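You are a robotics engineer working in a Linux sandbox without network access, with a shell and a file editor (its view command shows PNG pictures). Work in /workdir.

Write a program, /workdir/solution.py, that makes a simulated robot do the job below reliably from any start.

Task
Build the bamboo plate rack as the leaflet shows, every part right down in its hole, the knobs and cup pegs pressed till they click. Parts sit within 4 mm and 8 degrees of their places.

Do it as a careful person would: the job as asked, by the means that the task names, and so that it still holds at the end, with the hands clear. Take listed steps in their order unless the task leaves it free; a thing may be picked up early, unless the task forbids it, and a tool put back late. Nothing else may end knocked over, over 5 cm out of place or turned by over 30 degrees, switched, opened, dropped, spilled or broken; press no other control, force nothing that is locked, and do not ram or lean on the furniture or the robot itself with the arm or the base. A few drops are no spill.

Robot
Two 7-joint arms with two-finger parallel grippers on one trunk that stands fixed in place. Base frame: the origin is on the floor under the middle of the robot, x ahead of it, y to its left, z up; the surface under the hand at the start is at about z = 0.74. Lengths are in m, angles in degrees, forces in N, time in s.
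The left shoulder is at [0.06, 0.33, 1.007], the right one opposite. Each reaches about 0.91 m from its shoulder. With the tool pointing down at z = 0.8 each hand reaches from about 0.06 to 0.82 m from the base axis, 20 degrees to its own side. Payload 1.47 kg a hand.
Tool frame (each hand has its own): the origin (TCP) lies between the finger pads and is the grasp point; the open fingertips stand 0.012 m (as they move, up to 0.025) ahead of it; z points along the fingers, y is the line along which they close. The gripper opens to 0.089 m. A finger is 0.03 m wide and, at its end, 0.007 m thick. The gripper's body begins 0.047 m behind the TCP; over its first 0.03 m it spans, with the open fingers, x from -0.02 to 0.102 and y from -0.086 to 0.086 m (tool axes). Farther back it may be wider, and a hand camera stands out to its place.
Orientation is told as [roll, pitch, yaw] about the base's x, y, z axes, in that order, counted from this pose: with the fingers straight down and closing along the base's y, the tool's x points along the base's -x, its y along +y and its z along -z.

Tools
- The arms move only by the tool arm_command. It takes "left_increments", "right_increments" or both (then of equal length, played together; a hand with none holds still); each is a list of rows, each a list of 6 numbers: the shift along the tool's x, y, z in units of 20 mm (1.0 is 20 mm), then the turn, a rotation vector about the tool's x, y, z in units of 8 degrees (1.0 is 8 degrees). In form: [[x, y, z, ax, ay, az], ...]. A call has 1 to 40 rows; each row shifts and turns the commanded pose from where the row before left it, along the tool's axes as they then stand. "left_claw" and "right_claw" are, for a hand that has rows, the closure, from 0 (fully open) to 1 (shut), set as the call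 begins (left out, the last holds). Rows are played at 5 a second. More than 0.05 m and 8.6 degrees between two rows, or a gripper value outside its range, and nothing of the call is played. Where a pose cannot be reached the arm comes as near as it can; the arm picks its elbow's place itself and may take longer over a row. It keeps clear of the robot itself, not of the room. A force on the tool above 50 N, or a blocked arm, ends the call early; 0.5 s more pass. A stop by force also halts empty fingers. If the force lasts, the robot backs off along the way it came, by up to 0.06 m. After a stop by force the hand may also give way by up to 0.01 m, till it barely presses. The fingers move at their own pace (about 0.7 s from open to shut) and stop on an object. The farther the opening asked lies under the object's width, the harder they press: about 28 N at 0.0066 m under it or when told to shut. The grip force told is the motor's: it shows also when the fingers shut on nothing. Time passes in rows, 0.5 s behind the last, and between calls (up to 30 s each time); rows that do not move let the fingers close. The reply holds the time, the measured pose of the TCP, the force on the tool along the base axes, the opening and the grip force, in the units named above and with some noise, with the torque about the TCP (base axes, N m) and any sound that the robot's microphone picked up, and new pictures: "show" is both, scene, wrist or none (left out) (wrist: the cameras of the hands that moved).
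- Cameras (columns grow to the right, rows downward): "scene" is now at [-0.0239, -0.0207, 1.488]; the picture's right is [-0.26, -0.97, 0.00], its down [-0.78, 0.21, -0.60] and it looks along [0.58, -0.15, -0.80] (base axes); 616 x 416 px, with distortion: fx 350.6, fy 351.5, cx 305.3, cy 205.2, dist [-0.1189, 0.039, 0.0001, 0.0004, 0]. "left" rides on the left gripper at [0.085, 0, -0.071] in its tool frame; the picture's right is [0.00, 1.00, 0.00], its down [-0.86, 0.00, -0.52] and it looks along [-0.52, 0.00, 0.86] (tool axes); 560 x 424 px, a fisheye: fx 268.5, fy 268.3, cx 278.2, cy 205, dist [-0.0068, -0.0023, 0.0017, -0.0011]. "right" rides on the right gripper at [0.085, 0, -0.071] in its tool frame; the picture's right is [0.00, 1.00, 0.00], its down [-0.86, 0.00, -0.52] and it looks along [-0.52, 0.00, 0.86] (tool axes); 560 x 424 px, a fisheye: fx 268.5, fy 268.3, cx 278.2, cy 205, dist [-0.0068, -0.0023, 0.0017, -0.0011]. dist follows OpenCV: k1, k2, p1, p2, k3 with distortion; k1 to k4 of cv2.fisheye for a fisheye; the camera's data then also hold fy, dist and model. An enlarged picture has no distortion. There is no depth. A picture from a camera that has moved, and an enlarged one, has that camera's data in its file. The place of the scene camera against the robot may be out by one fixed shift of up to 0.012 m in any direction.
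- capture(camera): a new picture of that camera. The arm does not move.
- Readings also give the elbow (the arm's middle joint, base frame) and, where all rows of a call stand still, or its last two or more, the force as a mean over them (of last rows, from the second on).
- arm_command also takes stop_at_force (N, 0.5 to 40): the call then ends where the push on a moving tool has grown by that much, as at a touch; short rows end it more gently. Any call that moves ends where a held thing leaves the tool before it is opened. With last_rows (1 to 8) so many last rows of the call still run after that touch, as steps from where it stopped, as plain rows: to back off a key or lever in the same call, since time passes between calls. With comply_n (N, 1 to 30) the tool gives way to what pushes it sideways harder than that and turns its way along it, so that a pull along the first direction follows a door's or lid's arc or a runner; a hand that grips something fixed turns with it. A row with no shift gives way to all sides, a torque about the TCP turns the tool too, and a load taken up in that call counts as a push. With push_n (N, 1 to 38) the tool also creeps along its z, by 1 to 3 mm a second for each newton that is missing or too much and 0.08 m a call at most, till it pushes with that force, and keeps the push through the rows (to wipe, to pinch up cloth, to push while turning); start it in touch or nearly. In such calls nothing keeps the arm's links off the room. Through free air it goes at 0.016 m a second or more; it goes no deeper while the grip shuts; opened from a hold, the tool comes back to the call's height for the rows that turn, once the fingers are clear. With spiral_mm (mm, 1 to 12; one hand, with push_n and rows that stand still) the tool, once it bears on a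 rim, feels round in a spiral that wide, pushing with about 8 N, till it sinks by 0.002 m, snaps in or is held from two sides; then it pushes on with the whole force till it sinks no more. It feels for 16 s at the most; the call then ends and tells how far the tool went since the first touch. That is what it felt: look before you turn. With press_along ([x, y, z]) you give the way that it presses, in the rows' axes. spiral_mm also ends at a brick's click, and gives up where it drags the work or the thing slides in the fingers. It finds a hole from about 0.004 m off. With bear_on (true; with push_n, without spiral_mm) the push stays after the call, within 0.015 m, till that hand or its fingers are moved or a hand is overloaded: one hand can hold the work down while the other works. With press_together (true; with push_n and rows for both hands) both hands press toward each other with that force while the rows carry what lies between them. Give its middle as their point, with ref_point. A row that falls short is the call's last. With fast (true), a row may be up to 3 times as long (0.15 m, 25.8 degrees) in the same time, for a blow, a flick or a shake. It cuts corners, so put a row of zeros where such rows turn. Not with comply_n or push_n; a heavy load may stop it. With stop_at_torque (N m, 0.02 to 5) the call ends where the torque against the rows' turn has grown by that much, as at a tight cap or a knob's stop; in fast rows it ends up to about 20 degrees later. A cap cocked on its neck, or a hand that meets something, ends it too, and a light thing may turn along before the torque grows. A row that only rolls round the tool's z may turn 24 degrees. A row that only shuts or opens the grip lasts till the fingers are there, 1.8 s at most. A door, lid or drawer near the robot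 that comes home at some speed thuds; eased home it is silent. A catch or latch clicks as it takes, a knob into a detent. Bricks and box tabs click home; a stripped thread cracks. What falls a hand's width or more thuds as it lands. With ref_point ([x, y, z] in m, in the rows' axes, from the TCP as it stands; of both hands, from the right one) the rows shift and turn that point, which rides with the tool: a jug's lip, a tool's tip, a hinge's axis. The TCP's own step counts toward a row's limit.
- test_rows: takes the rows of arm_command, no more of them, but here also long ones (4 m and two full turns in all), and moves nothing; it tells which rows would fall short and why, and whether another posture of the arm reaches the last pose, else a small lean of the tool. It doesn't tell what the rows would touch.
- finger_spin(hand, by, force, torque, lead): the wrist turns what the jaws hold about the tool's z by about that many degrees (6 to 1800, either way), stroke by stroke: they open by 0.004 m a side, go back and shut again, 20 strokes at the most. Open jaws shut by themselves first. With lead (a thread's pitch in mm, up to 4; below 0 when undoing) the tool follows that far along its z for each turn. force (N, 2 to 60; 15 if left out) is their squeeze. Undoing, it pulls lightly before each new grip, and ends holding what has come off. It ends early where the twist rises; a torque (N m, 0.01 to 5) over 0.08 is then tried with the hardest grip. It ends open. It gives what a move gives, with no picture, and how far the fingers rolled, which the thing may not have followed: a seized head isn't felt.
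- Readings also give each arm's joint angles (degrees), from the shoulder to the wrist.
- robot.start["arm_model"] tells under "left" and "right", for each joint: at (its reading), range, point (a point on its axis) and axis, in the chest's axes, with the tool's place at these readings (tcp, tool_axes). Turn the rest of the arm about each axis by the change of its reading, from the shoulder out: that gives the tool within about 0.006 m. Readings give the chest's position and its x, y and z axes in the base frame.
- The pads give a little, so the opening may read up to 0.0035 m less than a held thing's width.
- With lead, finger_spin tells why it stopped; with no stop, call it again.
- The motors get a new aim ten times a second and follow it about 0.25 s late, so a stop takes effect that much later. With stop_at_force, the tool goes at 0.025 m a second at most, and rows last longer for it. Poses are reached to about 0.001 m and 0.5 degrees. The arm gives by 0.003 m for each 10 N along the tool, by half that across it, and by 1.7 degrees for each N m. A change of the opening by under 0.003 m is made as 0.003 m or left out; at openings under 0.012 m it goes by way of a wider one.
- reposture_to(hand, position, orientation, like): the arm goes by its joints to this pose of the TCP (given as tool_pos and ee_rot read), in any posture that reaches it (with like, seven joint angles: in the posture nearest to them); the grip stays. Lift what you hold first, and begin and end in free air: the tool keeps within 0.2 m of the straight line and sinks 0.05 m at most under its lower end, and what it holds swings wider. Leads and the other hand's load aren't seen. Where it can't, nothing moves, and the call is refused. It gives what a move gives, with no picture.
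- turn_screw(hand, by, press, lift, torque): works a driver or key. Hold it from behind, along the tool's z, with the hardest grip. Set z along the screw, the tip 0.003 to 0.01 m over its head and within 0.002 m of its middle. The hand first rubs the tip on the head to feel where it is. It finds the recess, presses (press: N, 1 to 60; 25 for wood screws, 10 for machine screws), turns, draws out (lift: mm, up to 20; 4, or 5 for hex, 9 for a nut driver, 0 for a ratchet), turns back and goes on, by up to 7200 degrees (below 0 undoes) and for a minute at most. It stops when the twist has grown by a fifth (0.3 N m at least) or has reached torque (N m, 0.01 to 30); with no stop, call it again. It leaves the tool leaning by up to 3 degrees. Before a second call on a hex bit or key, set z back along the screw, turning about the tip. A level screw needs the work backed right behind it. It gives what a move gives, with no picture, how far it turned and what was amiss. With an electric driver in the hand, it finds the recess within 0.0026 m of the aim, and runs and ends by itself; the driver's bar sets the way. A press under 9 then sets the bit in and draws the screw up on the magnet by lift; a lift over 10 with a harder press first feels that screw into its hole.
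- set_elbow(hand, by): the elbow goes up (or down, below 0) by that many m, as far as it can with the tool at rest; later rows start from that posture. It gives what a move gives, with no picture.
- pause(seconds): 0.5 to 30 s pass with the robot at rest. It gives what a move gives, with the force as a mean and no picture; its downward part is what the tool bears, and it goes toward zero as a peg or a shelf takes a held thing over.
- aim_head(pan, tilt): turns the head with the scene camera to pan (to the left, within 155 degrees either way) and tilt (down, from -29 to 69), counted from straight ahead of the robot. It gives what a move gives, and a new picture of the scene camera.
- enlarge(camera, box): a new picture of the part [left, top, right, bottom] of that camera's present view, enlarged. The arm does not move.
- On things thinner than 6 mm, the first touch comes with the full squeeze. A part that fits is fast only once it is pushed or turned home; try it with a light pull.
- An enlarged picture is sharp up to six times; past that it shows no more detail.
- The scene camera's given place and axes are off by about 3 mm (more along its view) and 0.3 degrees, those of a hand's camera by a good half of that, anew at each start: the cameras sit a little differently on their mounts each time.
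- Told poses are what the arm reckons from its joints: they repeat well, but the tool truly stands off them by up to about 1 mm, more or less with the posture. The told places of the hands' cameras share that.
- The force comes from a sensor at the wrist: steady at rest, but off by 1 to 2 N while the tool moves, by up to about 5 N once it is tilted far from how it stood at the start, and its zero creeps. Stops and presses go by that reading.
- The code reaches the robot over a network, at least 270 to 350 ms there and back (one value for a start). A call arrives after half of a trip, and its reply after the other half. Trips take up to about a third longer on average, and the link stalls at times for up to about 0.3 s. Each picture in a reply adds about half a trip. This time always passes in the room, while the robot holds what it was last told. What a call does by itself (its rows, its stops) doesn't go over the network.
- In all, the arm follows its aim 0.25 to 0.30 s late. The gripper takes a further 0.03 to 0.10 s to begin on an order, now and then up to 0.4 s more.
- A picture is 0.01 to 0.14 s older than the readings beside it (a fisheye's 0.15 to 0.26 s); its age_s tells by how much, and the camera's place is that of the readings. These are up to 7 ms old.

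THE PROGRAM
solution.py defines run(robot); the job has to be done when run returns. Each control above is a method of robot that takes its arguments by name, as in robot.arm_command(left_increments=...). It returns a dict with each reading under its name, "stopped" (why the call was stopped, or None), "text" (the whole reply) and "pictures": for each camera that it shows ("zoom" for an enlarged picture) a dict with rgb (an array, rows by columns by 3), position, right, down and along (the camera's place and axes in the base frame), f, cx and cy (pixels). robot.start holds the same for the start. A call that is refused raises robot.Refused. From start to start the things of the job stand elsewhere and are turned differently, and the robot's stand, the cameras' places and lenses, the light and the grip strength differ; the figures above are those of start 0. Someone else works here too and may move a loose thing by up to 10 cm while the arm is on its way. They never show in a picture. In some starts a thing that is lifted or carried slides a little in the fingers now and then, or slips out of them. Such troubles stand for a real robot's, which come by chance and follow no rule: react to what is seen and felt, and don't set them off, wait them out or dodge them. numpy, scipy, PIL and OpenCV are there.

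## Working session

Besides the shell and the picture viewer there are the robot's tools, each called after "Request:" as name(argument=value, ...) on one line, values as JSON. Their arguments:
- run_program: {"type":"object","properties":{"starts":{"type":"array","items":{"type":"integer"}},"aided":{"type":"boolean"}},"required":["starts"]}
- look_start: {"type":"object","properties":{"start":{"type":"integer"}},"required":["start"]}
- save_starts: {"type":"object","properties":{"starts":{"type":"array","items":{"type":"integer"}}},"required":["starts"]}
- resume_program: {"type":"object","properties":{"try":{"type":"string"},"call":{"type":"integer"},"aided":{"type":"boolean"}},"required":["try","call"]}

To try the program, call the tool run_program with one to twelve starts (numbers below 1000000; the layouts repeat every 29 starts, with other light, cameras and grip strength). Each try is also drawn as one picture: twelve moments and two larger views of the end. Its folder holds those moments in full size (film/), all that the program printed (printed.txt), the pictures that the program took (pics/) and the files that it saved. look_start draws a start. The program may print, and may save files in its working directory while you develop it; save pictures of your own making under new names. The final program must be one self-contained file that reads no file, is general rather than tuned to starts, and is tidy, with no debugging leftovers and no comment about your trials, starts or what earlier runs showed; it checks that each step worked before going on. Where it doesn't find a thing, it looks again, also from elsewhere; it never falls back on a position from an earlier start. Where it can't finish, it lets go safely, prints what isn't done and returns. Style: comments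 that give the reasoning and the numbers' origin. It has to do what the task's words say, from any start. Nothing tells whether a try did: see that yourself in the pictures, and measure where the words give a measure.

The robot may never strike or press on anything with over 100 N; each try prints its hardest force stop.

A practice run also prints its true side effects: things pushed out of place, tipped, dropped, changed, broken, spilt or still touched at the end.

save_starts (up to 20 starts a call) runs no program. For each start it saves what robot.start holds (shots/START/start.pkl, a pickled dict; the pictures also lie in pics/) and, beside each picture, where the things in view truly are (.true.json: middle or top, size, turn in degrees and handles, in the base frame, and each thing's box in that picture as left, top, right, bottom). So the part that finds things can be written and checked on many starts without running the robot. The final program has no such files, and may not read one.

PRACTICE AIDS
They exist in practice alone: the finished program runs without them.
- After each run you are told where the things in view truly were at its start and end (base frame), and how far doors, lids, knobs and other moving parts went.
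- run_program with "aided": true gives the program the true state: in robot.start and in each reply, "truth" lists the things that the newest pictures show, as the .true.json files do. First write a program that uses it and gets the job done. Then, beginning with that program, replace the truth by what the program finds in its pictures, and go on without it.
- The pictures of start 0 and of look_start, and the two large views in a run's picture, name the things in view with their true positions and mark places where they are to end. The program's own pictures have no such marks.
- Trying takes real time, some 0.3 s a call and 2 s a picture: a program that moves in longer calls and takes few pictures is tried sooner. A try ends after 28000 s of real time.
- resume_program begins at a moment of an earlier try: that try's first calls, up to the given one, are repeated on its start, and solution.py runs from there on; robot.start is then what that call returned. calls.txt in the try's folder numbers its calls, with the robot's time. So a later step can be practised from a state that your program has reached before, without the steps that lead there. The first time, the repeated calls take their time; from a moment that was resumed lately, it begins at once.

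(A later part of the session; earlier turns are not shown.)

```bash
cd /workdir; sed -n 1,310p src/d_job.py
```

```text
# ----------------------------------------------------------------------------
# The parts, and how each is taken
# ----------------------------------------------------------------------------

# pose: the tool in the part's frame; width: between the pads; cost: how much it is disliked
Grip = namedtuple("Grip", "pose width cost")
PLAY = 18 * MM               # the fingers come down this much wider than the part


def upright_grips(lowest_corner, width, tilts, yaw=0):
    """Grips from above that keep the pads' lowest corner that many mm over the part's foot."""
    tip = fingertip(width * MM)
    return [Grip(tool(z=lowest_corner * MM + tip * np.cos(t) + 16 * MM * abs(np.sin(t)), yaw=yaw * DEG, tilt=t),
                 width * MM, 0) for t in np.array(tilts) * DEG]


class Kind:
    """What is known of a kind of part; sizes in mm.

    turns: the turns about its z that leave it alike.  depth: how far it goes into its seat.
    hover: height of its foot over the seat's rim for the last look.  catch: how far over its
    seat it stands once it is safely in its hole.  clicks: whether it has to be pressed home.
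    outline: what is fitted in pictures.  spread: the opening with which the fingertips push on it.
    """

    def __init__(self, name, shape, grips, turns, depth, hover, catch, clicks=False, outline=None, spread=0):
        self.name, self.shape, self.outline, self.grips = name, shape, outline or shape, grips
        self.turns, self.clicks = [pose(yaw=a * DEG) for a in turns], clicks
        self.depth, self.hover, self.catch, self.spread = depth * MM, hover * MM, catch * MM, spread * MM
        # Tool poses for a push on its top; tilted fingers push with their lowest edge.
        yaw = yaw_of(grips[0].pose @ inv(tool()))
        self.pushes = [tool(yaw=yaw, tilt=t * DEG) @ pose(x=-15 * MM * np.sign(t), z=-fingertip(self.spread) - MM)
                       for t in (0, 8, 15, 22)]


ANY_TURN, HALF_TURNS = range(0, 360, 15), (0, 180)
TILTS = (0, 8, 15, 22, 30)   # a tilt adds reach, and keeps the wrist off the leaflet
POSTS = Kind("post", POST, upright_grips(74, 18, TILTS), ANY_TURN, 18, 20, 9)
RAILS = Kind("cup rail", RAIL, upright_grips(3, 26, (0, 8, 15, -8), yaw=90), HALF_TURNS, 24, 12, 12,
             outline=Holes(RAIL.post_holes + RAIL.peg_holes))
# Knobs and pegs slide in as far as their snap, 2 mm and 5 mm over the seat.
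KNOBS = Kind("knob", KNOB, upright_grips(2.5, 24, TILTS), ANY_TURN, 8, 25, 4.5, clicks=True)
PEGS = Kind("cup peg", PEG, upright_grips(20, 14, TILTS), ANY_TURN, 11, 18, 8, clicks=True)
# A hoop's round bar lies 9 mm behind the fingertips. The hand is rolled about the bar, or its
# camera would see the hoop edge-on.
HOOPS = Kind("hoop", HOOP, [Grip(tool(z=HOOP.bar, tilt=t * DEG, roll=r * DEG) @ pose(z=-15 * MM), 8 * MM, 0)
                            for r in (-20, -12, 12, 20) for t in (0, 10, -10)], HALF_TURNS, 16, 15, 8)
# In a tight corner the pot is pinched by its wall, 16 mm deep; the flat pads stay 11 mm apart there.
WALL_GRIPS = [Grip(tool(0, y * MM, 77 * MM, tilt=t * DEG) @ pose(z=-16 * MM), 11 * MM, 2)
              for y in (19.5, -19.5) for t in (0, 12, 22)]
POTS = Kind("pot", POT, upright_grips(55, 50, (0, 10, 20)) + WALL_GRIPS, ANY_TURN, 16, 25, 8, spread=42)


class Thing:
    """Something on the bench. It may sit on another thing, and then moves with that.

    finder(views, region) gives its (score, pose); a score under `sure` calls for another look.
    """

    def __init__(self, name, balls, finder=None, sure=0.0):
        self.name, self.balls, self.finder, self.sure = name, balls, finder, sure
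        self.parent = self.local = self.kind = None

    @property
    def pose(self):
        return self.local if self.parent is None else self.parent.pose @ self.local

    @pose.setter
    def pose(self, T):
        self.local = T if self.parent is None else inv(self.parent.pose) @ T


class Part(Thing):
    def __init__(self, kind, finder=None, sure=0.0):
        super().__init__(kind.name, kind.shape.balls, finder, sure)
        self.kind = kind
        self.sunk = 0.0                   # how deep it stands in a hole
        self.seat = None                  # the seat that it was put in
        self.astray = False               # whether it was put in badly, and has to be taken again

    def stand_in(self, parent, local, sunk):
        self.parent, self.local, self.sunk = parent, local, sunk
        return self


def level(T, z):
    return pose(T[0, 3], T[1, 3], z, yaw_of(T))


# ----------------------------------------------------------------------------
# The bench: where things are, and how the hands get about between them
# ----------------------------------------------------------------------------

BENCH = ((0.2, 0.85), (-0.7, 0.55))       # the part of the bench that the arms reach
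LOOKOUT = 1.08                            # height of the TCP for wide looks: over the leaflet
# Each hand's wide looks (x, y), for the first search and for a second from elsewhere.
LOOKOUTS = {"left": [[(0.38, 0.36), (0.42, 0.1)], [(0.46, 0.26), (0.34, 0.04)]],
            "right": [[(0.36, -0.46), (0.42, -0.22)], [(0.46, -0.38), (0.34, -0.08)]]}


class Bench:
    def __init__(self, robot):
        self.left, self.right = self.hands = Hand(robot, "left"), Hand(robot, "right")
        # Each `sure` lies midway between the thing's score and that of anything else on the bench.
        self.frame = Thing("frame", FRAME_BALLS, find_frame, 0.55)
        self.leaflet = Thing("leaflet", np.vstack([LEAFLET_BALLS, WALL_BALLS]), self.find_leaflet, 0.3)
        self.rail = Part(RAILS, find_rail, 0.6)
        self.things = []

    def find_leaflet(self, views, _):
        """It stands close behind the frame."""
        return find_leaflet(views, self.frame.pose[:2, 3:] + [[0.09, 0.3], [-0.25, 0.15]])

    def add_knob(self, views):
        def finder(views, region):
            return find_knob(views, region, [t.pose for t in self.things if t.kind is KNOBS and t is not knob])

        knob = Part(KNOBS, finder, 0.33)
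        self.add(knob, views)

    def add_stand(self, name, balls, items, sure, views):
        def finder(views, region):
            return find_stand(views, region, [(p.kind.shape, p.local) for p in parts if p.parent is stand])

        stand = Thing(name, balls, finder, sure)
        parts = [Part(kind).stand_in(stand, spot, STAND_TOP - spot[2, 3]) for kind, spot in items]
        self.add(stand, views)
        self.things += parts

    def add(self, thing, views):
        score, thing.pose = thing.finder(views, BENCH)
        if score < thing.sure:
            self.find_again(thing, near=False)
        self.things.append(thing)

    def survey(self):
        for hand in self.hands:
            hand.swing(self.rest(hand), hand.arm.posture(self.rest(hand)))
        left, right = [self.wide_views(hand, LOOKOUTS[hand.side][0]) for hand in self.hands]
        for thing in (self.frame, self.leaflet, self.rail):
            self.add(thing, left[1:] + right[1:])
        self.add_stand("hoop stand", HOOP_STAND_BALLS, [(HOOPS, s) for s in HOOP_SPOTS], 0.3, left)
        self.add_stand("peg stand", PEG_STAND_BALLS,
                       [(POSTS, s) for s in POST_SPOTS] + [(PEGS, s) for s in PEG_SPOTS], 0.4, right)
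        self.add_knob(left + right)
        self.add_knob(left + right)
        self.add(Part(POTS, find_pot, 0.5), left + right)

    def find_again(self, thing, near=True):
        """Looks within 13 cm of the thing's place (it may be moved by 10), then over the whole
        bench from elsewhere, and last from close by at the likeliest place."""
        if thing.finder is None:
            raise Trouble(f"the {thing.name} has fallen")
        for closely in [True] * near + [False, True]:
            if closely:
                spot = thing.pose[:2, 3]
                hand = min(self.hands, key=lambda h: np.linalg.norm(spot - h.arm.shoulder[:2]))
                views, region = self.wide_views(hand, self.spots_over(hand, spot)), spot[:, None] + [-0.13, 0.13]
            else:
                views, region = [v for h in self.hands for v in self.wide_views(h, LOOKOUTS[h.side][1])], BENCH
            score, thing.pose = thing.finder(views, region)
            if score >= thing.sure:
                return
        raise Trouble(f"the {thing.name} can't be found")

    def spots_over(self, hand, spot):
        """Two lookouts 12 cm apart near the spot, well within reach and before the leaflet."""
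        away = spot - hand.arm.shoulder[:2]
        middle = hand.arm.shoulder[:2] + unit(away) * np.clip(np.linalg.norm(away) - 0.04, 0.3, 0.52)
        limit = self.leaflet.pose[0, 3] - 0.05 if self.leaflet in self.things else 0.46
        return [np.minimum(middle + unit(away)[::-1] * [s, -s], [limit, 1]) for s in (0.06, -0.06)]

    def wide_views(self, hand, spots):
        views = []
        for x, y in spots:
            self.travel(hand, self.facing(hand, x, y, LOOKOUT), None if hand.load else WIDE_OPEN)
            views.append(hand.look())
        return views

    def calibrate(self, hand):
        """A camera sits up to 3 mm off its told place, and the holes have 0.5 mm of play. So the
        frame's holes are seen from three sides, and one pose of the frame and one correction
        of the camera are fitted to all three pictures."""
        holes, matches = Holes(frame_holes()), []
        away = self.frame.pose[:2, 3] - hand.arm.shoulder[:2]
        spot = hand.arm.shoulder[:2] + unit(away) * min(np.linalg.norm(away) - 0.04, 0.6)
        for wind, z in ((30, 0.97), (120, 0.97), (210, 1.0)):
            self.travel(hand, self.facing(hand, *spot, z, wind * DEG), WIDE_OPEN)
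            view = hand.zoom(apply(self.frame.pose, holes.points))
            view.hidden = self.hider(hand, self.frame)
            fit = Fit([view], holes, self.frame.pose, (5 * MM, 5 * MM, 3 * MM, 0.5 * DEG, 0.5 * DEG, 3 * DEG),
                      {0: 12 * MM, 1: 12 * MM, 5: 3 * DEG})
            found = level(fit.pose, FRAME_TOP)
            if fit.support < 0.6 or (matches and np.linalg.norm((found - self.frame.pose)[:2, 3]) > 8 * MM):
                raise Trouble("the frame isn't where it was", self.frame)
            matches += fit.matches
            self.frame.pose = found

        def errors(x):
            frame, residuals = self.frame.pose @ pose(x[0], x[1], 0, x[2]), []
            for (view, points, pixels, across), slip in zip(matches, x[9:].reshape(-1, 6)):
                seen = view.project(apply(frame, points), view.told @ twist(x[3:9]) @ twist(slip))
                residuals.append(((seen - pixels) * across).sum(axis=1) / 0.6)
            # The mount errs by about 2 mm and 0.2 degrees, the arm by 0.3 mm from pose to pose.
            prior = [2 * MM] * 3 + [0.2 * DEG] * 3 + ([0.3 * MM] * 3 + [0.04 * DEG] * 3) * len(matches)
            return np.concatenate(residuals + [x[3:] / prior])

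        x = least_squares(errors, np.zeros(9 + 6 * len(matches)), x_scale=MM).x
        hand.correction = twist(x[3:9])
        self.frame.pose = self.frame.pose @ pose(x[0], x[1], 0, x[2])

    def obstacles(self, *skip):
        skip += tuple(hand.load for hand in self.hands)
        return np.vstack([np.zeros((0, 4))] + [placed_balls(t.pose, t.balls) for t in self.things if t not in skip])

    def hider(self, hand, *skip, floor=0.0):
        """What the hand's camera can't see: behind the fingers, behind other things, under `floor`."""
        balls, to_tool = self.obstacles(*skip), inv(hand.now)
        if hand.load is not None and hand.load not in skip:
            balls = np.vstack([balls, placed_balls(hand.now @ hand.held, hand.load.balls)])
        boxes = hand_boxes(hand.opening)[:10] + np.array([[-MM], [MM]])

        def hidden(eye, points):
            ends = np.vstack([points, eye])
            near = balls[box_gaps(np.array([[ends.min(axis=0), ends.max(axis=0)]]), balls[:, :3]) < balls[:, 3]]
            rays, centres = unit(points - eye), near[:, :3] - eye
            ahead = np.minimum(rays @ centres.T, np.linalg.norm(points - eye, axis=1)[:, None])
            behind_ball = ((centres ** 2).sum(axis=1) + ahead * (ahead - 2 * rays @ centres.T) < near[:, 3] ** 2)
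            start = apply(to_tool, eye)
            share = (boxes - start) / (apply(to_tool, points) - start + 1e-9)[:, None, None]
            enter, leave = share.min(axis=2).max(axis=2), share.max(axis=2).min(axis=2)
            return behind_ball.any(axis=1) | ((enter < leave) & (enter < 1)).any(axis=1) | (points[:, 2] < floor)

        return hidden

    def facing(self, hand, x, y, z, wind=30 * DEG):
        """Fingers down, the camera toward the shoulder but `wind` short of the last joint's stop."""
        return tool(x, y, z, np.arctan2(y - hand.arm.shoulder[1], x - hand.arm.shoulder[0]) + hand.sign * wind)

    def rest(self, hand):
        return self.facing(hand, 0.36, 0.44 * hand.sign, LOOKOUT)

    def route(self, hand, goal, opening):
        """The lowest clear way up, across and down, drawn back from the leaflet if need be, as a
        list of (pose, joints) from the top of the way up to the top of the way down; or None."""
        balls, arm = self.obstacles(), hand.arm
        load = None if hand.load is None else placed_balls(hand.held, hand.load.balls[::2])
        # The arm model is good to 6 mm in the middle of a swing and exact at its ends.
        best_gap, best = 0.5 * MM, None
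        for height in span(min(hand.aim[2, 3], goal[2, 3]), 1.16, 20 * MM):
            a, b = [moved(T, z=max(height - T[2, 3], 0)) for T in (hand.aim, goal)]
            first, last = arm.posture(a, hand.joints), arm.posture(b)
            if first is None or last is None:
                continue
            end_gap = min(clearance(T, opening, balls, load) for T in (a, b))
            for back in (0, 0.06, 0.12):
                if end_gap <= best_gap:
                    break
                stops = [(a, first), (b, last)]
                if back:
                    via = moved(arm.forward((first + last) / 2)[0], x=-back)
                    stops.insert(1, (via, arm.posture(via)))
                    if stops[1][1] is None:
                        continue
                way = [T for (_, p), (_, q) in zip(stops, stops[1:]) for T in arm.sweep(p, q)]
                gap = min(clearance(T, opening, balls, load) - min(k, len(way) - 1 - k, 4) * (1.5 * MM + back / 200)
                          for k, T in enumerate(way))
                if gap > best_gap:
                    best_gap, best = gap, stops
                if gap >= 15 * MM:
                    return stops
        return best

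    def travel(self, hand, goal, opening=None):
        """To a pose in free air, with the other hand at rest; empty fingers are set to `opening`
        on the way down."""
        other = self.left if hand is self.right else self.right
        if np.linalg.norm((other.aim - self.rest(other))[:3, 3]) > 0.02:
            self.go(other, self.rest(other))
        self.go(hand, goal, opening)

    def go(self, hand, goal, opening=None):
        turn = np.linalg.norm(untwist(goal @ inv(hand.aim))[3:])
        if np.linalg.norm((goal - hand.aim)[:2, 3]) > 15 * MM or turn > 10 * DEG:
            stops = self.route(hand, goal, max(hand.opening, opening or 0))
            if stops is None:
                raise Trouble(f"the {hand.side} hand has no clear way")
            if stops[0][0][2, 3] > hand.aim[2, 3] + MM:
                hand.move(stops[0][0])
            for stop in stops[1:]:
                hand.swing(*stop)
        if opening is not None:
            hand.set_opening(opening)
        hand.land(goal)


def strain(hand, T, rise, opening, balls):
    """How awkward it is for the hand to come down by `rise` to T; inf if it can't.

    It counts gaps under 15 mm, an arm near its full stretch, joints within 25 degrees of their
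    stops, the tool's lean, and a little for winding up the wrist.
    """
    gap = min(clearance(moved(T, z=z), opening, balls) for z in (0, 20 * MM, 45 * MM))
    if gap < MM or lowest(T, opening) < TABLE + 1.5 * MM:
        return np.inf
    low = hand.arm.posture(T)
    high = None if low is None else hand.arm.posture(moved(T, z=rise + 20 * MM), low)
    if high is None or abs(high[6] - low[6]) > np.pi:
```

```bash
cd /workdir; sed -n 310,601p src/d_job.py
```

```text
    if high is None or abs(high[6] - low[6]) > np.pi:
        return np.inf
    slack = min(hand.arm.slack(low), hand.arm.slack(high))
    if slack < 6 * DEG:
        return np.inf
    return (4 * max(1 - gap / (15 * MM), 0) ** 2 + max((hand.arm.stretch(high) - 0.61) / 0.025, 0) ** 2
            + 2 * max(1 - slack / (25 * DEG), 0) ** 2 + (lean_of(T @ inv(tool())) / (30 * DEG)) ** 2
            + 0.2 * (1 - abs(low[6]) / np.pi) ** 2)


def rise_over(part, T, opening):
    """How far over the pose T the hand waits, so that the fingertips clear the part by 12 mm."""
    top = placed_balls(part.pose, part.balls)[:, 2:].sum(axis=1).max()
    return max(top + 12 * MM - lowest(T, opening), 30 * MM)


# ----------------------------------------------------------------------------
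# The job
# ----------------------------------------------------------------------------

# kind: of the part; parent: what it goes on; local: its pose there
Seat = namedtuple("Seat", "kind parent local")
Plan = namedtuple("Plan", "cost hand part grip turn")


class Job(Bench):
    def seats(self):
        """In the leaflet's order. The hoops go from right to left, so that the left hand never
        reaches over one."""
        return ([Seat(POSTS, self.frame, pose(*s, -POSTS.depth)) for s in POST_SEATS]
                + [Seat(RAILS, self.frame, pose(POST_SEATS[0][0], 0, POST_SHOULDER - POSTS.depth))]
                + [Seat(KNOBS, self.rail, pose(*h[:3])) for h in RAIL.post_holes]
                + [Seat(PEGS, self.rail, pose(h[0], h[1], h[2] - PEGS.depth)) for h in RAIL.peg_holes]
                + [Seat(HOOPS, self.frame, pose(*s, -HOOPS.depth)) for s in HOOP_SEATS[::-1]]
                + [Seat(POTS, self.frame, pose(*POT_SEAT, -POTS.depth))])

    def persist(self, action, *arguments):
        """Tries an action up to five times, each time after seeing to what went wrong."""
        for remaining in reversed(range(5)):
            try:
                return action(*arguments)
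            except Trouble as trouble:
                if not remaining:
                    raise
                print(f"Trying again: {trouble}.")
                thing = trouble.thing
                if thing is not None:
                    self.find_again(thing.parent or thing)

    def fill(self, seat):
        """Goes on from wherever an earlier attempt at this seat ended."""
        part = next((t for t in self.things if t.kind and t.seat is seat), None)
        if part is None:
            hand = next((h for h in self.hands if h.load), None) or self.take(self.choose(seat))
            part = hand.load
            felt_home = self.put(hand, seat)
            if self.stands(hand, part) and felt_home:
                return
        self.push_home(part)

    # ---- taking a part ----

    def seat_strains(self, hand, seat, grip_pose, width, balls):
        """The strain of putting a part in, for each of its turns."""
        kind, T = seat.kind, seat.parent.pose @ seat.local
        return [strain(hand, T @ turn @ grip_pose, kind.depth + kind.hover, width + 10 * MM, balls)
                for turn in kind.turns]

    def plans(self, part, seat):
        at_part, at_seat = self.obstacles(part), self.obstacles(part, seat.parent)
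        for hand in self.hands:
            crossing = np.clip(-5 * hand.sign * part.pose[1, 3], -0.5, 1)      # each arm keeps to its side
            for grip in part.kind.grips:
                opening, goals = grip.width + PLAY, [part.pose @ turn @ grip.pose for turn in part.kind.turns]
                takes = [strain(hand, T, rise_over(part, T, opening), opening, at_part) for T in goals]
                if min(takes) < np.inf:
                    rest = min(self.seat_strains(hand, seat, grip.pose, grip.width, at_seat)) + crossing + grip.cost
                    yield from (Plan(take + rest, hand, part, grip, turn) for take, turn in zip(takes, part.kind.turns))

    def choose(self, seat):
        """The easiest plan to which the way is clear. Of like parts the two nearest come first,
        so that the camera needn't look past the others."""
        parts = [t for t in self.things if t.kind is seat.kind and t.seat is None]
        parts = [t for t in parts if t.astray] or sorted(parts, key=lambda t: t.pose[0, 3])
        for some in (parts[:2], parts[2:]):
            plans = sorted((p for part in some for p in self.plans(part, seat) if p.cost < np.inf), key=lambda p: p.cost)
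            for plan in plans[:12]:
                T, opening = plan.part.pose @ plan.turn @ plan.grip.pose, plan.grip.width + PLAY
                if self.route(plan.hand, moved(T, z=rise_over(plan.part, T, opening)), max(plan.hand.opening, opening)):
                    return plan
        raise Trouble(f"no hand reaches both a {seat.kind.name} and its seat", parts[0])

    def sight(self, hand, part):
        """Measures a part, as it stands on the bench or in its stand, in an enlarged picture."""
        reach, has_front = 12 * MM, len(part.kind.turns) == 2
        view = hand.zoom(extent(part.pose, part.balls, reach))
        view.hidden = self.hider(hand, part, part.parent, floor=part.pose[2, 3] + part.sunk - 0.5 * MM)
        fit = Fit([view], part.kind.outline, part.pose,
                  (5 * MM, 5 * MM, 0.3 * MM, 0.15 * DEG, 0.15 * DEG, 4 * DEG * has_front),
                  {0: reach, 1: reach, **({5: 5 * DEG} if has_front else {})})
        if fit.support < 0.5:
            raise Trouble(f"the {part.name} isn't where it was", part)
        if part.parent is not None:       # the stand is where its parts are
            part.parent.pose = level(fit.pose @ inv(part.local), TABLE)
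        part.pose = fit.pose

    def take(self, plan):
        _, hand, part, grip, turn = plan
        goal, opening = part.pose @ turn @ grip.pose, grip.width + PLAY
        rise = rise_over(part, goal, opening)
        self.travel(hand, moved(goal, z=rise), opening)
        self.sight(hand, part)
        goal = part.pose @ turn @ grip.pose
        hand.move(moved(goal, z=rise - 8 * MM), step=10 * MM)
        if hand.feel(goal, 5, step=5 * MM):
            hand.move(moved(goal, z=rise), step=10 * MM)
            raise Trouble(f"the fingers met something on their way to the {part.name}", part)
        before, hand.width = hand.now, grip.width
        hand.grip(0)
        if not hand.holds():
            hand.grip(opening)
            hand.move(moved(goal, z=rise), step=10 * MM)
            raise Trouble(f"the fingers missed the {part.name}", part)
        # The pads centre the part between them; along them it stays where it stood.
        offset = (inv(before) @ goal)[:3, 3] * [1, 0, 1]
        hand.load, hand.held, hand.source = part, pose(*offset) @ inv(grip.pose), part.pose @ turn
        hand.move(moved(hand.aim, z=part.sunk + 15 * MM), step=6 * MM)
        return hand

    # ---- putting it in ----

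    def fit_in_hand(self, hand, views, floor=0.0):
        """Measures how the part sits between the fingers.

        It may have slid along them by some millimetres, and a hoop may have rolled about its
        bar, so fits are begun all along that way. One of them takes the place of the plain fit
        only if it lies on clearly sharper edges; the newest picture counts most.
        """
        kind, T = hand.load.kind, views[-1].told @ inv(hand.mount)
        views = [view.as_from(views[-1], self.hider(hand, hand.load, floor=floor)) for view in views]
        axes, roll = T @ pose(z=15 * MM), {3: 4 * DEG} if kind is HOOPS else {}
        sigma = (0.7 * MM, 0.3 * MM, 2 * MM, (2 if roll else 0.4) * DEG, 2 * DEG, 0.3 * DEG)
        fits = [Fit(views, kind.outline, T @ hand.held, [0.3 * MM] * 3 + [0.3 * DEG] * 3, axes=axes)]
        fits += [Fit(views, kind.outline, T @ pose(z=slide) @ hand.held, sigma,
                     {0: 3 * MM, 2: 1.5 * MM, 4: 5 * DEG, **roll}, axes) for slide in span(-9 * MM, 9 * MM, 3 * MM)]
        best = max(fits, key=lambda fit: 0.015 * (fit is fits[0])
                   + np.average([fit.contrast(view) for view in views], weights=range(1, len(views) + 1)))
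        hand.held = inv(T) @ best.pose

    def aim_at_seat(self, hand, seat, turn):
        """Looks from two heights at the part in the hand and at the holes round its seat."""
        kind, parent, local = seat
        holes = Holes(frame_holes() + [(*POT_SEAT, 0, 26 * MM)]) if parent is self.frame else RAILS.outline
        if kind is RAILS:                 # the rail hides the back bar, so go by the hoops' holes
            area = np.array([[0.01, 0.08, 0], [0.01, -0.08, 0], [-0.07, 0, 0]])
        else:
            area = np.vstack([ring(*local[:2, 3], local[2, 3] + kind.depth, 0.03, 8),
                              holes.points[np.linalg.norm(holes.points[:, :2] - local[:2, 3], axis=1) < 0.075]])
        area, views = apply(parent.pose, area), []
        for height in (25 * MM, 0):
            self.travel(hand, moved(parent.pose @ local @ turn @ inv(hand.held), z=kind.depth + kind.hover + height))
            views.append(hand.zoom(np.vstack([area, extent(hand.now @ hand.held, hand.load.balls, 6 * MM)])))
            views[-1].hidden = self.hider(hand, parent, self.frame)
        self.fit_in_hand(hand, views)
        fit = Fit(views, holes, level(parent.pose, parent.pose[2, 3]),
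                  (3 * MM, 3 * MM, 0.4 * MM, 0.1 * DEG, 0.1 * DEG, 0.5 * DEG),
                  {0: 7 * MM, 1: 7 * MM}, axes=pose(*area.mean(axis=0)))
        if fit.support < 0.5:
            raise Trouble("the rack isn't where it was", self.frame)
        parent.pose = fit.pose

    def put(self, hand, seat):
        """Feels the held part into its seat and lets go; tells whether it was felt to be home."""
        part, kind = hand.load, seat.kind
        strains = self.seat_strains(hand, seat, inv(hand.held), hand.width, self.obstacles(seat.parent))
        turn = kind.turns[np.argmin(strains)]

        def goal(height=0.0):
            return moved(seat.parent.pose @ seat.local @ turn @ inv(hand.held), z=height)

        def gap():
            return hand.now[2, 3] - goal()[2, 3]

        for attempt in range(3):
            self.aim_at_seat(hand, seat, turn)
            hand.clicked = False
            hand.move(goal(kind.depth + 8 * MM), step=6 * MM, settle=1)
            hand.feel(goal(-16 * MM), 9)
            # A spiral may tip a tall part in the fingers, so that gets a second look first.
            if gap() > (3 * MM if kind is HOOPS else kind.catch) and (attempt or kind is HOOPS):
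                hand.spiral((3 + attempt) * MM)
            if kind is PEGS and gap() < kind.catch:
                hand.press(goal(), 20, lambda: hand.clicked or gap() < -1.5 * MM)
            if kind.clicks and not hand.clicked:      # it may have slid up the fingers instead
                view = hand.zoom(extent(hand.now @ hand.held, part.balls, 6 * MM))
                self.fit_in_hand(hand, [view], floor=seat.parent.pose[2, 3] + RAIL.height - MM)
            if hand.clicked and kind.clicks or gap() < kind.catch:
                break
            hand.move(moved(hand.aim, z=kind.depth + kind.hover - gap()), step=4 * MM)
        else:
            raise Trouble(f"the {kind.name} doesn't go in")
        felt_home = hand.clicked if kind.clicks else abs(gap()) < 2 * MM
        part.stand_in(seat.parent, seat.local @ turn, kind.depth)
        part.seat, hand.load, opening = seat, None, hand.width + 10 * MM
        hand.grip(opening)
        hand.move(goal(rise_over(part, goal(), opening)), step=12 * MM, settle=3)
        return felt_home

    def stands(self, hand, part):
        """Whether a new picture shows the part in its seat. Its play lets it lean by up to 4 degrees."""
        kind, view = part.kind, hand.zoom(extent(part.pose, part.balls, 6 * MM))
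        rim = part.pose @ pose(z=0 if kind in (RAILS, KNOBS) else kind.depth)
        view.hidden = self.hider(hand, part, part.parent, self.frame, floor=rim[2, 3] - 0.5 * MM)
        leans = {POSTS: (3, 4), HOOPS: (3,), PEGS: (3, 4)}.get(kind, ())
        fit = Fit([view], kind.outline, part.pose, (MM, MM, MM, 2 * DEG, 2 * DEG, 0.3 * DEG),
                  {k: 4 * DEG for k in leans} or {0: 2 * MM, 1: 2 * MM}, axes=rim)
        if fit.support > 0.5 and kind is not RAILS:
            part.pose = fit.pose
        return fit.support > 0.5

    def push_home(self, part):
        """Presses a part down with the fingertips, and hears or feels whether it is then home.

        The pads alone hold only about 14 N along a part, and a knob's snap takes more.
        """
        kind, balls = part.kind, self.obstacles(part, part.parent)
        seated = part.parent.pose @ part.seat.local
        top = level(part.pose @ pose(z=kind.shape.height), seated[2, 3] + kind.shape.height)

        def cost(hand, T):                # the hand that is there already has just measured the part
            way = untwist(inv(hand.aim) @ T)
            return (strain(hand, moved(T, z=MM), kind.depth + 20 * MM, kind.spread, balls)
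                    + 6 * np.linalg.norm(way[:3]) + 0.3 * np.linalg.norm(way[3:]))

        hand, goal = min(((h, top @ turn @ push) for h in self.hands for push in kind.pushes for turn in kind.turns),
                         key=lambda option: cost(*option))
        above = moved(goal, z=kind.depth + 8 * MM)
        self.travel(hand, moved(above, z=12 * MM), kind.spread)
        hand.grip(kind.spread)
        hand.clicked = False
        if hand.feel(moved(goal, z=-10 * MM), 4):
            hand.press(goal, 35 if kind.clicks else 12, lambda: kind.clicks and hand.clicked)
        height = hand.now[2, 3] - goal[2, 3]
        hand.move(above, step=6 * MM)
        # The fingertips give, so a part that is home reads up to 3 mm low.
        if not (kind.clicks and hand.clicked or -6 * MM < height < 2 * MM):
            part.stand_in(None, moved(level(part.pose, seated[2, 3]), z=max(height, 0)), max(kind.depth - height, 0))
            part.seat, part.astray = None, True
            raise Trouble(f"the {kind.name} isn't right down")

    # ---- the end ----

    def put_back(self, hand):
        """Sets a held part down where it was taken from, or else right below."""
        part = hand.load
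        try:
            self.travel(hand, moved(hand.source @ inv(hand.held), z=part.sunk + 15 * MM))
        except Trouble:
            pass
        hand.feel(moved(hand.aim, z=TABLE - 5 * MM - (hand.aim @ hand.held)[2, 3]), 5)
        part.pose, hand.load = hand.aim @ hand.held, None
        hand.grip(hand.width + 10 * MM)
        hand.move(moved(hand.aim, z=rise_over(part, hand.aim, hand.opening)), step=12 * MM)

    def clear_hands(self):
        for hand in self.hands:
            if hand.load is not None:
                self.put_back(hand)
        for hand in self.hands:
            self.go(hand, self.rest(hand))


def run(robot):
    job, done = Job(robot), 0
    seats = job.seats()
    try:
        job.survey()
        for hand in (job.right, job.left):
            job.persist(job.calibrate, hand)
        for seat in seats:
            job.persist(job.fill, seat)
            done += 1
    except (Trouble, robot.Refused) as trouble:
        print(f"Stopped: {trouble}.")
    try:
        job.clear_hands()
    except (Trouble, robot.Refused) as trouble:
        print(f"The hands aren't clear: {trouble}.")
    if done < len(seats):
        print("Not fitted:", ", ".join(seat.kind.name for seat in seats[done:]))
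    else:
        print("The rack is built.")
```

```bash
cd /workdir; cat build.py dev/wrap.py tr.sh fits.sh dev/L.py dev/off.py dev/slides.py; ls runs | tail -30
```

```text
"""build.py [until] [run step] -> development solution.py;  build.py final -> the plain program"""
import sys,pickle,base64,zlib,glob
src=''.join(open(f).read() for f in sorted(glob.glob('/workdir/src/*.py')))
a=sys.argv[1:]
if a[:1]==['final']:
    open('/workdir/solution.py','w').write(src);sys.exit()
until=int(a[0]) if a else 99;state='';base=0
if len(a)>1:
    run=sorted(glob.glob(f'/workdir/runs/{a[1]}*'))[0]
    L=pickle.load(open(run+'/log.pkl','rb'));m=L['marks'][int(a[2])];base=m['call'];m['arm_model']=L['start'].get('arm_model') or pickle.load(open('/workdir/shots/0/start.pkl','rb'))['arm_model']
    state=base64.b64encode(zlib.compress(pickle.dumps(m))).decode();print('resume',run.split('/')[-1],'call',base)
open('/workdir/solution.py','w').write(src+f'\nUNTIL={until}\nBASE={base}\nSTATE={state!r}\n'+open('/workdir/dev/wrap.py').read())


# ---- development harness (not part of the final program) ----
import pickle, re, os, base64, zlib, sys, traceback
class Logged:
    def __init__(self, robot):
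        self.robot, self.start, self.log = robot, robot.start, []
        self.Refused = robot.Refused; self.held = []; self.hands = []
        self.trace = open('trace.txt', 'w')
    def note(self, *a):
        print(*a, file=self.trace, flush=True)
    def __getattr__(self, name):
        def call(**k):
            r = getattr(self.robot, name)(**k)
            self.log.append((name, k, r)); self.held.append([None if h.load is None else (h.load.kind.name, h.held) for h in self.hands])
            side = 'left' if 'left_increments' in k or k.get('hand') == 'left' or k.get('camera') == 'left' else 'right'
            extra = [l for l in r['text'].split('\n') if not re.match(r'(left_|right_|time_s|chest|head pan|\w+ joints allow)', l)]
            o = {a: b for a, b in k.items() if not a.endswith('increments') and a not in ('position', 'orientation', 'like', 'hand')}
            if name in ('arm_command', 'reposture_to', 'pause'):
                self.note('%d t=%.1f %s n=%d' % (len(self.log) + BASE, r['time_s'], side[0], len(k.get(side + '_increments', []))), r[side + '_tool_pos'], r[side + '_ee_rot'], 'F', r[side + '_force'], 'w', r[side + '_width'], r[side + '_gripper_force'],
                          {a[-8:]: (round(b, 2) if isinstance(b, float) else b) for a, b in o.items()}, 'J', r[side + '_joint angles'], re.sub(r'the force on the tool changed.*?got', '', ' '.join(extra))[:260])
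            else:
                self.note(len(self.log) + BASE, name, o, ' '.join(extra)[:200] if name == 'test_rows' else '')
            return r
        return call
def overlay(fit,view=None,scale=1):
    view=view or fit.views[-1]
    im=np.clip(view.rgb,0,255).astype(np.uint8).copy()
    im=cv2.resize(im,None,fx=scale,fy=scale,interpolation=cv2.INTER_CUBIC) if scale!=1 else im
    _,px,_,_=fit.outline(view)
    for u,v in (px+0.5)*scale-0.5: cv2.circle(im,(int(round(u*16)),int(round(v*16))),12,(255,0,0),-1,cv2.LINE_AA,4)
    for vw,_,m,_ in fit.matches:
        if vw is view:
            for u,v in (m+0.5)*scale-0.5: cv2.circle(im,(int(round(u*16)),int(round(v*16))),12,(0,255,255),-1,cv2.LINE_AA,4)
    return im
def fmt(c): return '[%.2f %.2f %.2f | %.2f %.2f %.2f]'%(*(c[:3]/MM),*(c[3:]/DEG))
KINDS = {k.name: k for k in (POSTS, PEGS, KNOBS, POTS, RAILS, HOOPS)}
def snapshot(job):
    def thing(t):
        d = {k: v for k, v in t.__dict__.items() if k not in ('balls', 'finder')}
        d['kind'] = t.kind and t.kind.name; d['parent'] = None if t.parent is None else job.things.index(t.parent)
        if t.kind: d['seat'] = next((i for i, s in enumerate(job.SEATS) if s is t.seat), None)
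        return d
    return dict(things=[thing(t) for t in job.things], hands=[dict(aim=h.aim, correction=h.correction, claw=h.claw, lens=h.lens, mount=h.mount) for h in job.hands])
def restore(job, s):
    job.add = lambda thing, views: job.things.append(thing); job.wide_views = lambda *a: []
    for h in job.hands: h.swing = lambda *a: None
    job.survey(); del job.add, job.wide_views
    for h in job.hands: del h.swing
    for t, d in zip(job.things, s['things']):
        t.local = d['local']; t.parent = None if d['parent'] is None else job.things[d['parent']]
        if t.kind:
            t.sunk = d['sunk']; t.seat = job.SEATS[d['seat']] if d.get('seat') is not None else (job.SEATS[0]._replace() if d.get('seated') else None)
    for h, d in zip(job.hands, s['hands']): h.__dict__.update(d)
plain_run = run
def run(robot):
    import time
    global Job
    state = pickle.loads(zlib.decompress(base64.b64decode(STATE))) if STATE else None
    if state: robot.start['pictures'] = {h: dict(d['lens'], rgb=np.zeros((2, 2, 3))) for h, d in zip(('left', 'right'), state['hands'])}
    if state: robot.start['arm_model'] = state['arm_model']
    R = Logged(robot); marks = {}; count = [0]; stats = []
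    init = Fit.__init__
    def show(self, who, t=0):
        count[0] += 1; name = 'fit_%03d_%d_%s' % (len(R.log) + BASE, count[0], who)
        R.note('   ', name, self.shape.look, fmt(self.change), 'sup %.2f sw %.2f n=%d' % (self.support, self.swell / MM, sum(len(m[1]) for m in self.matches)))
        cv2.imwrite(name + '.jpg', overlay(self)[::-1, ::-1, ::-1], [cv2.IMWRITE_JPEG_QUALITY, 88])
    recent = []
    def logged_fit(self, *a, **k):
        init(self, *a, **k); f = sys._getframe(1); who = f.f_code.co_name
        if who.startswith('<'): who = f.f_back.f_code.co_name
        if who == 'fit_in_hand': recent.append(self)
        else: show(self, who)
        if who == 'stands' and self.support < 0.55: print('  stands %.2f' % self.support)
    Fit.__init__ = logged_fit
    arrive, spiral, press = Hand.arrive, Hand.spiral, Hand.press
    def logged_arrive(self, g):
        m = untwist(inv(g) @ self.now)
        if np.linalg.norm(m[:3]) > 1.2 * MM: R.note('      miss', fmt(m))
        arrive(self, g)
    def logged_spiral(self, w):
        z, t = self.now[2, 3], self.reply['time_s']; spiral(self, w)
        stats.append('sp%s%.0f/%.0fs' % (self.load.name[-4:] if self.load else '', (z - self.now[2, 3]) / MM, self.reply['time_s'] - t))
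    Hand.arrive, Hand.spiral = logged_arrive, logged_spiral
    Plain = Job
    class Dev(Plain):
        def __init__(self, robot):
            Plain.__init__(self, robot); R.hands = self.hands; self.SEATS = Plain.seats(self)
        def seats(self): return self.SEATS
        def survey(self):
            if state and not hasattr(self, 'restoring'):
                self.restoring = True; restore(self, state)
            else: Plain.survey(self)
        def fit_in_hand(self, hand, views, floor=0.0):
            old = hand.held; del recent[:]; Plain.fit_in_hand(self, hand, views, floor)
            T = views[-1].told @ inv(hand.mount); k = int(np.argmin([np.abs(f.pose - T @ hand.held).max() for f in recent]))
            show(recent[k], 'hand%d' % k); mid = [0, 0, hand.load.kind.shape.height / 2]
            d = (apply(hand.held, mid) - apply(old, mid)) / MM; R.note('      held change', np.round(d, 1), 'plain sup %.2f' % recent[0].support)
            if np.abs(d).max() > 2.5: stats.append('slid%s%s' % (hand.load.name[-4:], str(np.round(d).astype(int).tolist()).replace(' ', '')))
        def aim_at_seat(self, hand, seat, turn):
            if getattr(self, 'last', None) is seat: stats.append('again' + seat.kind.name[-4:])
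            self.last = seat; Plain.aim_at_seat(self, hand, seat, turn)
        def push_home(self, part):
            if part.kind is not KNOBS: stats.append('push' + part.name[-4:])
            Plain.push_home(self, part)
        def find_again(self, thing, near=True):
            old = thing.pose; Plain.find_again(self, thing, near); print('  found', thing.name, np.round((thing.pose - old)[:2, 3] / MM))
        def persist(self, action, *a):
            if action.__name__ == 'calibrate':
                if not state:
                    Plain.persist(self, action, *a); R.note('correction', a[0].side, fmt(untwist(a[0].correction)))
                return
            k = next(i for i, s in enumerate(self.SEATS) if s is a[0])
            if state and k < state['step']: return
            marks[k] = dict(snapshot(self), call=len(R.log) + BASE, step=k)
            if k >= UNTIL: return
            R.note('==== step', k, a[0].kind.name, 'call', len(R.log) + BASE)
            Plain.persist(self, action, *a)
    Job = Dev; tinit = Trouble.__init__
    def logged_trouble(self, *a):
        tinit(self, *a); R.note('!!!! TROUBLE', a[0])
        if 'truth' in robot.start: R.capture(camera='scene')
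    Trouble.__init__ = logged_trouble
    try:
        plain_run(R)
    except Exception:
        print(traceback.format_exc().strip().split('\n')[-1][-200:]); R.note(traceback.format_exc())
    finally:
        print(' '.join(stats), 't=%.0f' % R.log[-1][2]['time_s'])
        Fit.__init__, Hand.arrive, Hand.spiral, Job, Trouble.__init__ = init, arrive, spiral, Plain, tinit
        for n, k, r in R.log:
            for p in r.get('pictures', {}).values(): p['rgb'] = cv2.imencode('.jpg', np.asarray(p['rgb'], np.uint8), [cv2.IMWRITE_JPEG_QUALITY, 96])[1]
        pickle.dump(dict(start=robot.start, log=R.log, held=R.held, marks=marks, base=BASE, state=state, jpg=True), open('log.pkl', 'wb'))
#!/bin/bash
# tr.sh run [from] [to] [width]: trace without joints
d=$(ls -d /workdir/runs/$1* | head -1); sed -n "${2:-1},${3:-9999}p" $d/trace.txt | sed -E "s/ J \[[^]]*\]//; s/'(t_claw|t_claw|eft_claw|ght_claw)': /c/; s/stopped in row/STOP/; s/the force on the tool changed by as much as was asked; the command[^.]*\././; s/\{|\}|'//g; s/, /,/g" | cut -c1-${4:-200}
#!/bin/bash
# fits.sh run cols size pattern...
d=$(ls -d /workdir/runs/$1* | head -1); c=$2; z=$3; shift 3; f=""; for p in "$@"; do f="$f $(ls -v $d/fit_$p*.jpg)"; done
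python3 - $c $z $f <<'P'
import sys,cv2,numpy as np
exec(open('/workdir/dev/dbg.py').read())
ims=[]
for f in sys.argv[3:]:
    im=cv2.imread(f);cv2.putText(im,f.split('fit_',1)[1][:-4],(5,25),0,0.8,(255,255,255),2);ims.append(im)
cv2.imwrite('/workdir/v/a.png',sheet(ims,int(sys.argv[1]),int(sys.argv[2])))
P
import pickle,json,time,sys,glob
exec(''.join(open(f).read() for f in sorted(glob.glob('/workdir/src/*.py')))+open('/workdir/dev/dbg.py').read())
def load(run):
    L=pickle.load(open((glob.glob(f'/workdir/runs/{run}') or sorted(glob.glob(f'/workdir/runs/{run}*')))[0]+'/log.pkl','rb'))
    if L.get('jpg'):
        for n,k,r in L['log']:
            for p in r.get('pictures',{}).values(): p['rgb']=cv2.imdecode(p['rgb'],1)
    m=L['state'] or list(L['marks'].values())[0]
    L['corr']={s:h['correction'] for s,h in zip(('left','right'),m['hands'])};return L
def rep(L,call): return L['log'][call-L['base']-1]
def view(L,call):
    n,k,r=rep(L,call);return View(list(r['pictures'].values())[0],L['corr'][k['camera']])
def now(L,call,side):
    r=rep(L,call)[2];a=np.array(r[side+'_ee_rot'])*DEG;return tool(*r[side+'_tool_pos'],a[2],-a[1],a[0])
def save(im,f='a.png'): cv2.imwrite('/workdir/v/'+f,np.ascontiguousarray(np.clip(im,0,255).astype(np.uint8)[...,::-1]))
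# offline job at a mark of a run
exec(open('/workdir/dev/L.py').read())
UNTIL=99;BASE=0;STATE='';exec(open('/workdir/dev/wrap.py').read())
class Rb: pass
def offline(run,step):
    L=pickle.load(open(sorted(glob.glob(f'/workdir/runs/{run}*'))[0]+'/log.pkl','rb'));m=L['marks'][step]
    r=Rb();r.start=dict(L['start']);r.start['pictures']={h:dict(d['lens'],rgb=np.zeros((2,2,3))) for h,d in zip(('left','right'),m['hands'])}
    j=Job(r);j.SEATS=j.seats();restore(j,m)
    for h in j.hands:
        rs=[x[2] for x in L['log'][:max(m['call']-L['base'],0)] if h.side+'_tool_pos' in x[2]]
        if rs: h.reply=rs[-1]
    return j
# true middle of the held part in the tool frame against the believed one; prints jumps
exec(open('/workdir/dev/L.py').read())
NAMES={'post':('rack post',67.5),'cup peg':('cup peg',38),'knob':('post knob',11),'pot':('spoon pot',42.5),'cup rail':('cup rail',8),'hoop':('plate hoop',46.5)}
def pose_of(r,side):
    a=np.array(r[side+'_ee_rot'])*DEG;return tool(*r[side+'_tool_pos'],a[2],-a[1],a[0])
thr=float(sys.argv[2]) if len(sys.argv)>2 else 2
for run in [d.split('/')[-1] for d in sorted(glob.glob('/workdir/runs/'+sys.argv[1]+'*'))]:
  L=pickle.load(open(f'/workdir/runs/{run}/log.pkl','rb'));seq=[];n_hold=0
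  def flush():
    global seq,n_hold
    if seq:
        n_hold+=1;P=np.array([s[2] for s in seq]);pre=[not s[5] for s in seq]
        if np.abs(P[pre]).max(initial=0)>thr: print('  ',run,seq[0][1],' '.join('%d%s%s t%d'%(s[0],'*'*s[5],str(np.round(s[2]).astype(int).tolist()).replace(' ',''),s[3]) for s in seq[:9]))
    seq=[]
  touched=False
  for i,(n,k,r) in enumerate(L['log']):
    H=L['held'][i]
    if H[0] is None and H[1] is None: flush();touched=False;continue
    side='left' if H[0] else 'right';kind,held=H[side=='right']
    if side+'_tool_pos' not in r or not r.get('truth'): continue
    touched|=bool(k.get('stop_at_force'))
    T=pose_of(r,side);nm,h=NAMES[kind];mid=apply(held,[0,0,h*MM])
    c=[(np.linalg.norm(apply(inv(T),t['centre'])-mid),t) for t in r['truth'] if t['name']==nm]
    if c:
        d,t=min(c,key=lambda a:a[0])
        if d<.03: seq.append((i+1+L['base'],kind,(apply(inv(T),t['centre'])-mid)/MM,t['tilt'],side,touched))
  flush();print(run,n_hold,'holds')
014_start8
014_start9
015_start1
016_start11
017_start1
017_start10
017_start11
017_start12
017_start13
017_start14
017_start2
017_start3
017_start5
017_start7
017_start8
017_start9
018_start12
019_start12
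020_start0
020_start14
020_start15
020_start16
020_start17
020_start18
020_start19
020_start3
020_start5
020_start7
020_start8
020_start9
```

```bash
cd /workdir; python3 build.py final; grep -n "TROUBLE\|==== step" runs/020_start7/trace.txt | head -40; grep -n "TROUBLE\|==== step" runs/020_start15/trace.txt | head -40
```

```text
47:==== step 0 post call 36
74:==== step 1 post call 56
100:==== step 2 cup rail call 76
126:==== step 3 knob call 96
166:==== step 4 knob call 128
211:==== step 5 cup peg call 164
247:==== step 6 cup peg call 193
280:==== step 7 cup peg call 220
326:!!!! TROUBLE the cup peg isn't right down
334:!!!! TROUBLE the cup peg isn't where it was
336:!!!! TROUBLE the cup peg has fallen
46:==== step 0 post call 36
73:==== step 1 post call 56
99:==== step 2 cup rail call 76
125:==== step 3 knob call 96
167:==== step 4 knob call 130
213:==== step 5 cup peg call 166
247:==== step 6 cup peg call 194
309:!!!! TROUBLE the cup peg doesn't go in
349:==== step 7 cup peg call 261
383:==== step 8 cup peg call 288
415:==== step 9 hoop call 314
441:==== step 10 hoop call 334
467:==== step 11 hoop call 354
494:==== step 12 hoop call 375
521:==== step 13 hoop call 396
548:==== step 14 hoop call 417
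575:==== step 15 hoop call 438
602:==== step 16 pot call 458
```

Request:
run_program(starts=[1,2])

```text
start 1: the program ran to its end; ended at 847 s after 433 calls; force stops 0; side effects: none; picture: runs/021_start1/film.png
truly, at the start (base frame, m): plate rack frame middle [0.474, -0.018, 0.758], turned -87.0 degrees; plate hoop middle [0.405, 0.231, 0.791], turned 12.0 degrees; plate hoop middle [0.445, 0.239, 0.791], turned 12.0 degrees; plate hoop middle [0.484, 0.247, 0.791], turned 12.0 degrees; plate hoop middle [0.523, 0.256, 0.791], turned 12.0 degrees; plate hoop middle [0.562, 0.264, 0.791], turned 12.0 degrees; plate hoop middle [0.601, 0.272, 0.791], turned 12.0 degrees; plate hoop middle [0.64, 0.28, 0.791], turned 12.0 degrees; cup rail middle [0.286, 0.009, 0.748], turned -89.0 degrees; rack post middle [0.559, -0.246, 0.813], turned -84.0 degrees; rack post middle [0.565, -0.306, 0.813], turned -84.0 degrees; spoon pot middle [0.358, -0.419, 0.782], turned 60.0 degrees; post knob middle [0.305, -0.219, 0.751], turned 109.0 degrees; post knob middle [0.3, -0.315, 0.751], turned -170.0 degrees; cup peg middle [0.499, -0.253, 0.787], turned -84.0 degrees; cup peg middle [0.505, -0.312, 0.787], turned -84.0 degrees
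truly, at the end (base frame, m): plate rack frame middle [0.474, -0.018, 0.758], turned -87.0 degrees; plate hoop middle [0.448, -0.089, 0.807], turned 93.0 degrees; plate hoop middle [0.446, -0.053, 0.807], turned -87.0 degrees; plate hoop middle [0.444, -0.017, 0.807], turned -87.0 degrees; plate hoop middle [0.441, 0.018, 0.807], turned -87.0 degrees; plate hoop middle [0.44, 0.055, 0.807], turned -87.0 degrees; plate hoop middle [0.438, 0.091, 0.807], turned -87.0 degrees; plate hoop middle [0.437, 0.124, 0.807], turned -87.0 degrees; cup rail middle [0.545, -0.015, 0.876], turned -87.0 degrees; rack post middle [0.553, -0.164, 0.825], turned -70.0 degrees; rack post middle [0.538, 0.135, 0.825], turned -55.0 degrees; spoon pot middle [0.45, -0.147, 0.802], turned 168.0 degrees; post knob middle [0.553, -0.164, 0.895], turned -68.0 degrees; post knob middle [0.538, 0.135, 0.895], turned 14.0 degrees; cup peg middle [0.547, -0.046, 0.911], turned -85.0 degrees; cup peg middle [0.541, 0.078, 0.911], turned 50.0 degrees
The rack is built.

start 2: the program ran to its end; ended at 848 s after 431 calls; force stops 0; side effects: none; picture: runs/021_start2/film.png
truly, at the start (base frame, m): plate rack frame middle [0.546, -0.121, 0.758], turned -90.0 degrees; plate hoop middle [0.352, 0.189, 0.791], turned -5.0 degrees; plate hoop middle [0.392, 0.186, 0.791], turned -5.0 degrees; plate hoop middle [0.432, 0.182, 0.791], turned -5.0 degrees; plate hoop middle [0.472, 0.179, 0.791], turned -5.0 degrees; plate hoop middle [0.512, 0.175, 0.791], turned -5.0 degrees; plate hoop middle [0.552, 0.172, 0.791], turned -5.0 degrees; plate hoop middle [0.592, 0.168, 0.791], turned -5.0 degrees; cup rail middle [0.378, -0.116, 0.748], turned 73.0 degrees; rack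 post middle [0.604, -0.375, 0.813], turned -96.0 degrees; rack post middle [0.598, -0.435, 0.813], turned -96.0 degrees; spoon pot middle [0.462, -0.523, 0.782], turned -54.0 degrees; post knob middle [0.33, -0.33, 0.751], turned 85.0 degrees; post knob middle [0.399, -0.435, 0.751], turned 102.0 degrees; cup peg middle [0.544, -0.369, 0.787], turned -96.0 degrees; cup peg middle [0.538, -0.429, 0.787], turned -96.0 degrees
truly, at the end (base frame, m): plate rack frame middle [0.546, -0.121, 0.758], turned -90.0 degrees; plate hoop middle [0.517, -0.191, 0.807], turned -90.0 degrees; plate hoop middle [0.516, -0.155, 0.807], turned -90.0 degrees; plate hoop middle [0.516, -0.119, 0.807], turned -90.0 degrees; plate hoop middle [0.516, -0.083, 0.807], turned -90.0 degrees; plate hoop middle [0.516, -0.047, 0.807], turned -90.0 degrees; plate hoop middle [0.514, 0.025, 0.807], turned -90.0 degrees; plate hoop middle [0.516, -0.011, 0.807], turned 90.0 degrees; cup rail middle [0.618, -0.121, 0.876], turned 90.0 degrees; rack post middle [0.617, 0.029, 0.825], turned -43.0 degrees; rack post middle [0.619, -0.271, 0.825], turned -148.0 degrees; spoon pot middle [0.518, -0.249, 0.802], turned 7.0 degrees; post knob middle [0.619, -0.271, 0.895], turned -44.0 degrees; post knob middle [0.617, 0.029, 0.895], turned 147.0 degrees; cup peg middle [0.619, -0.214, 0.911], turned -103.0 degrees; cup peg middle [0.618, -0.152, 0.911], turned 18.0 degrees
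The rack is built.
```

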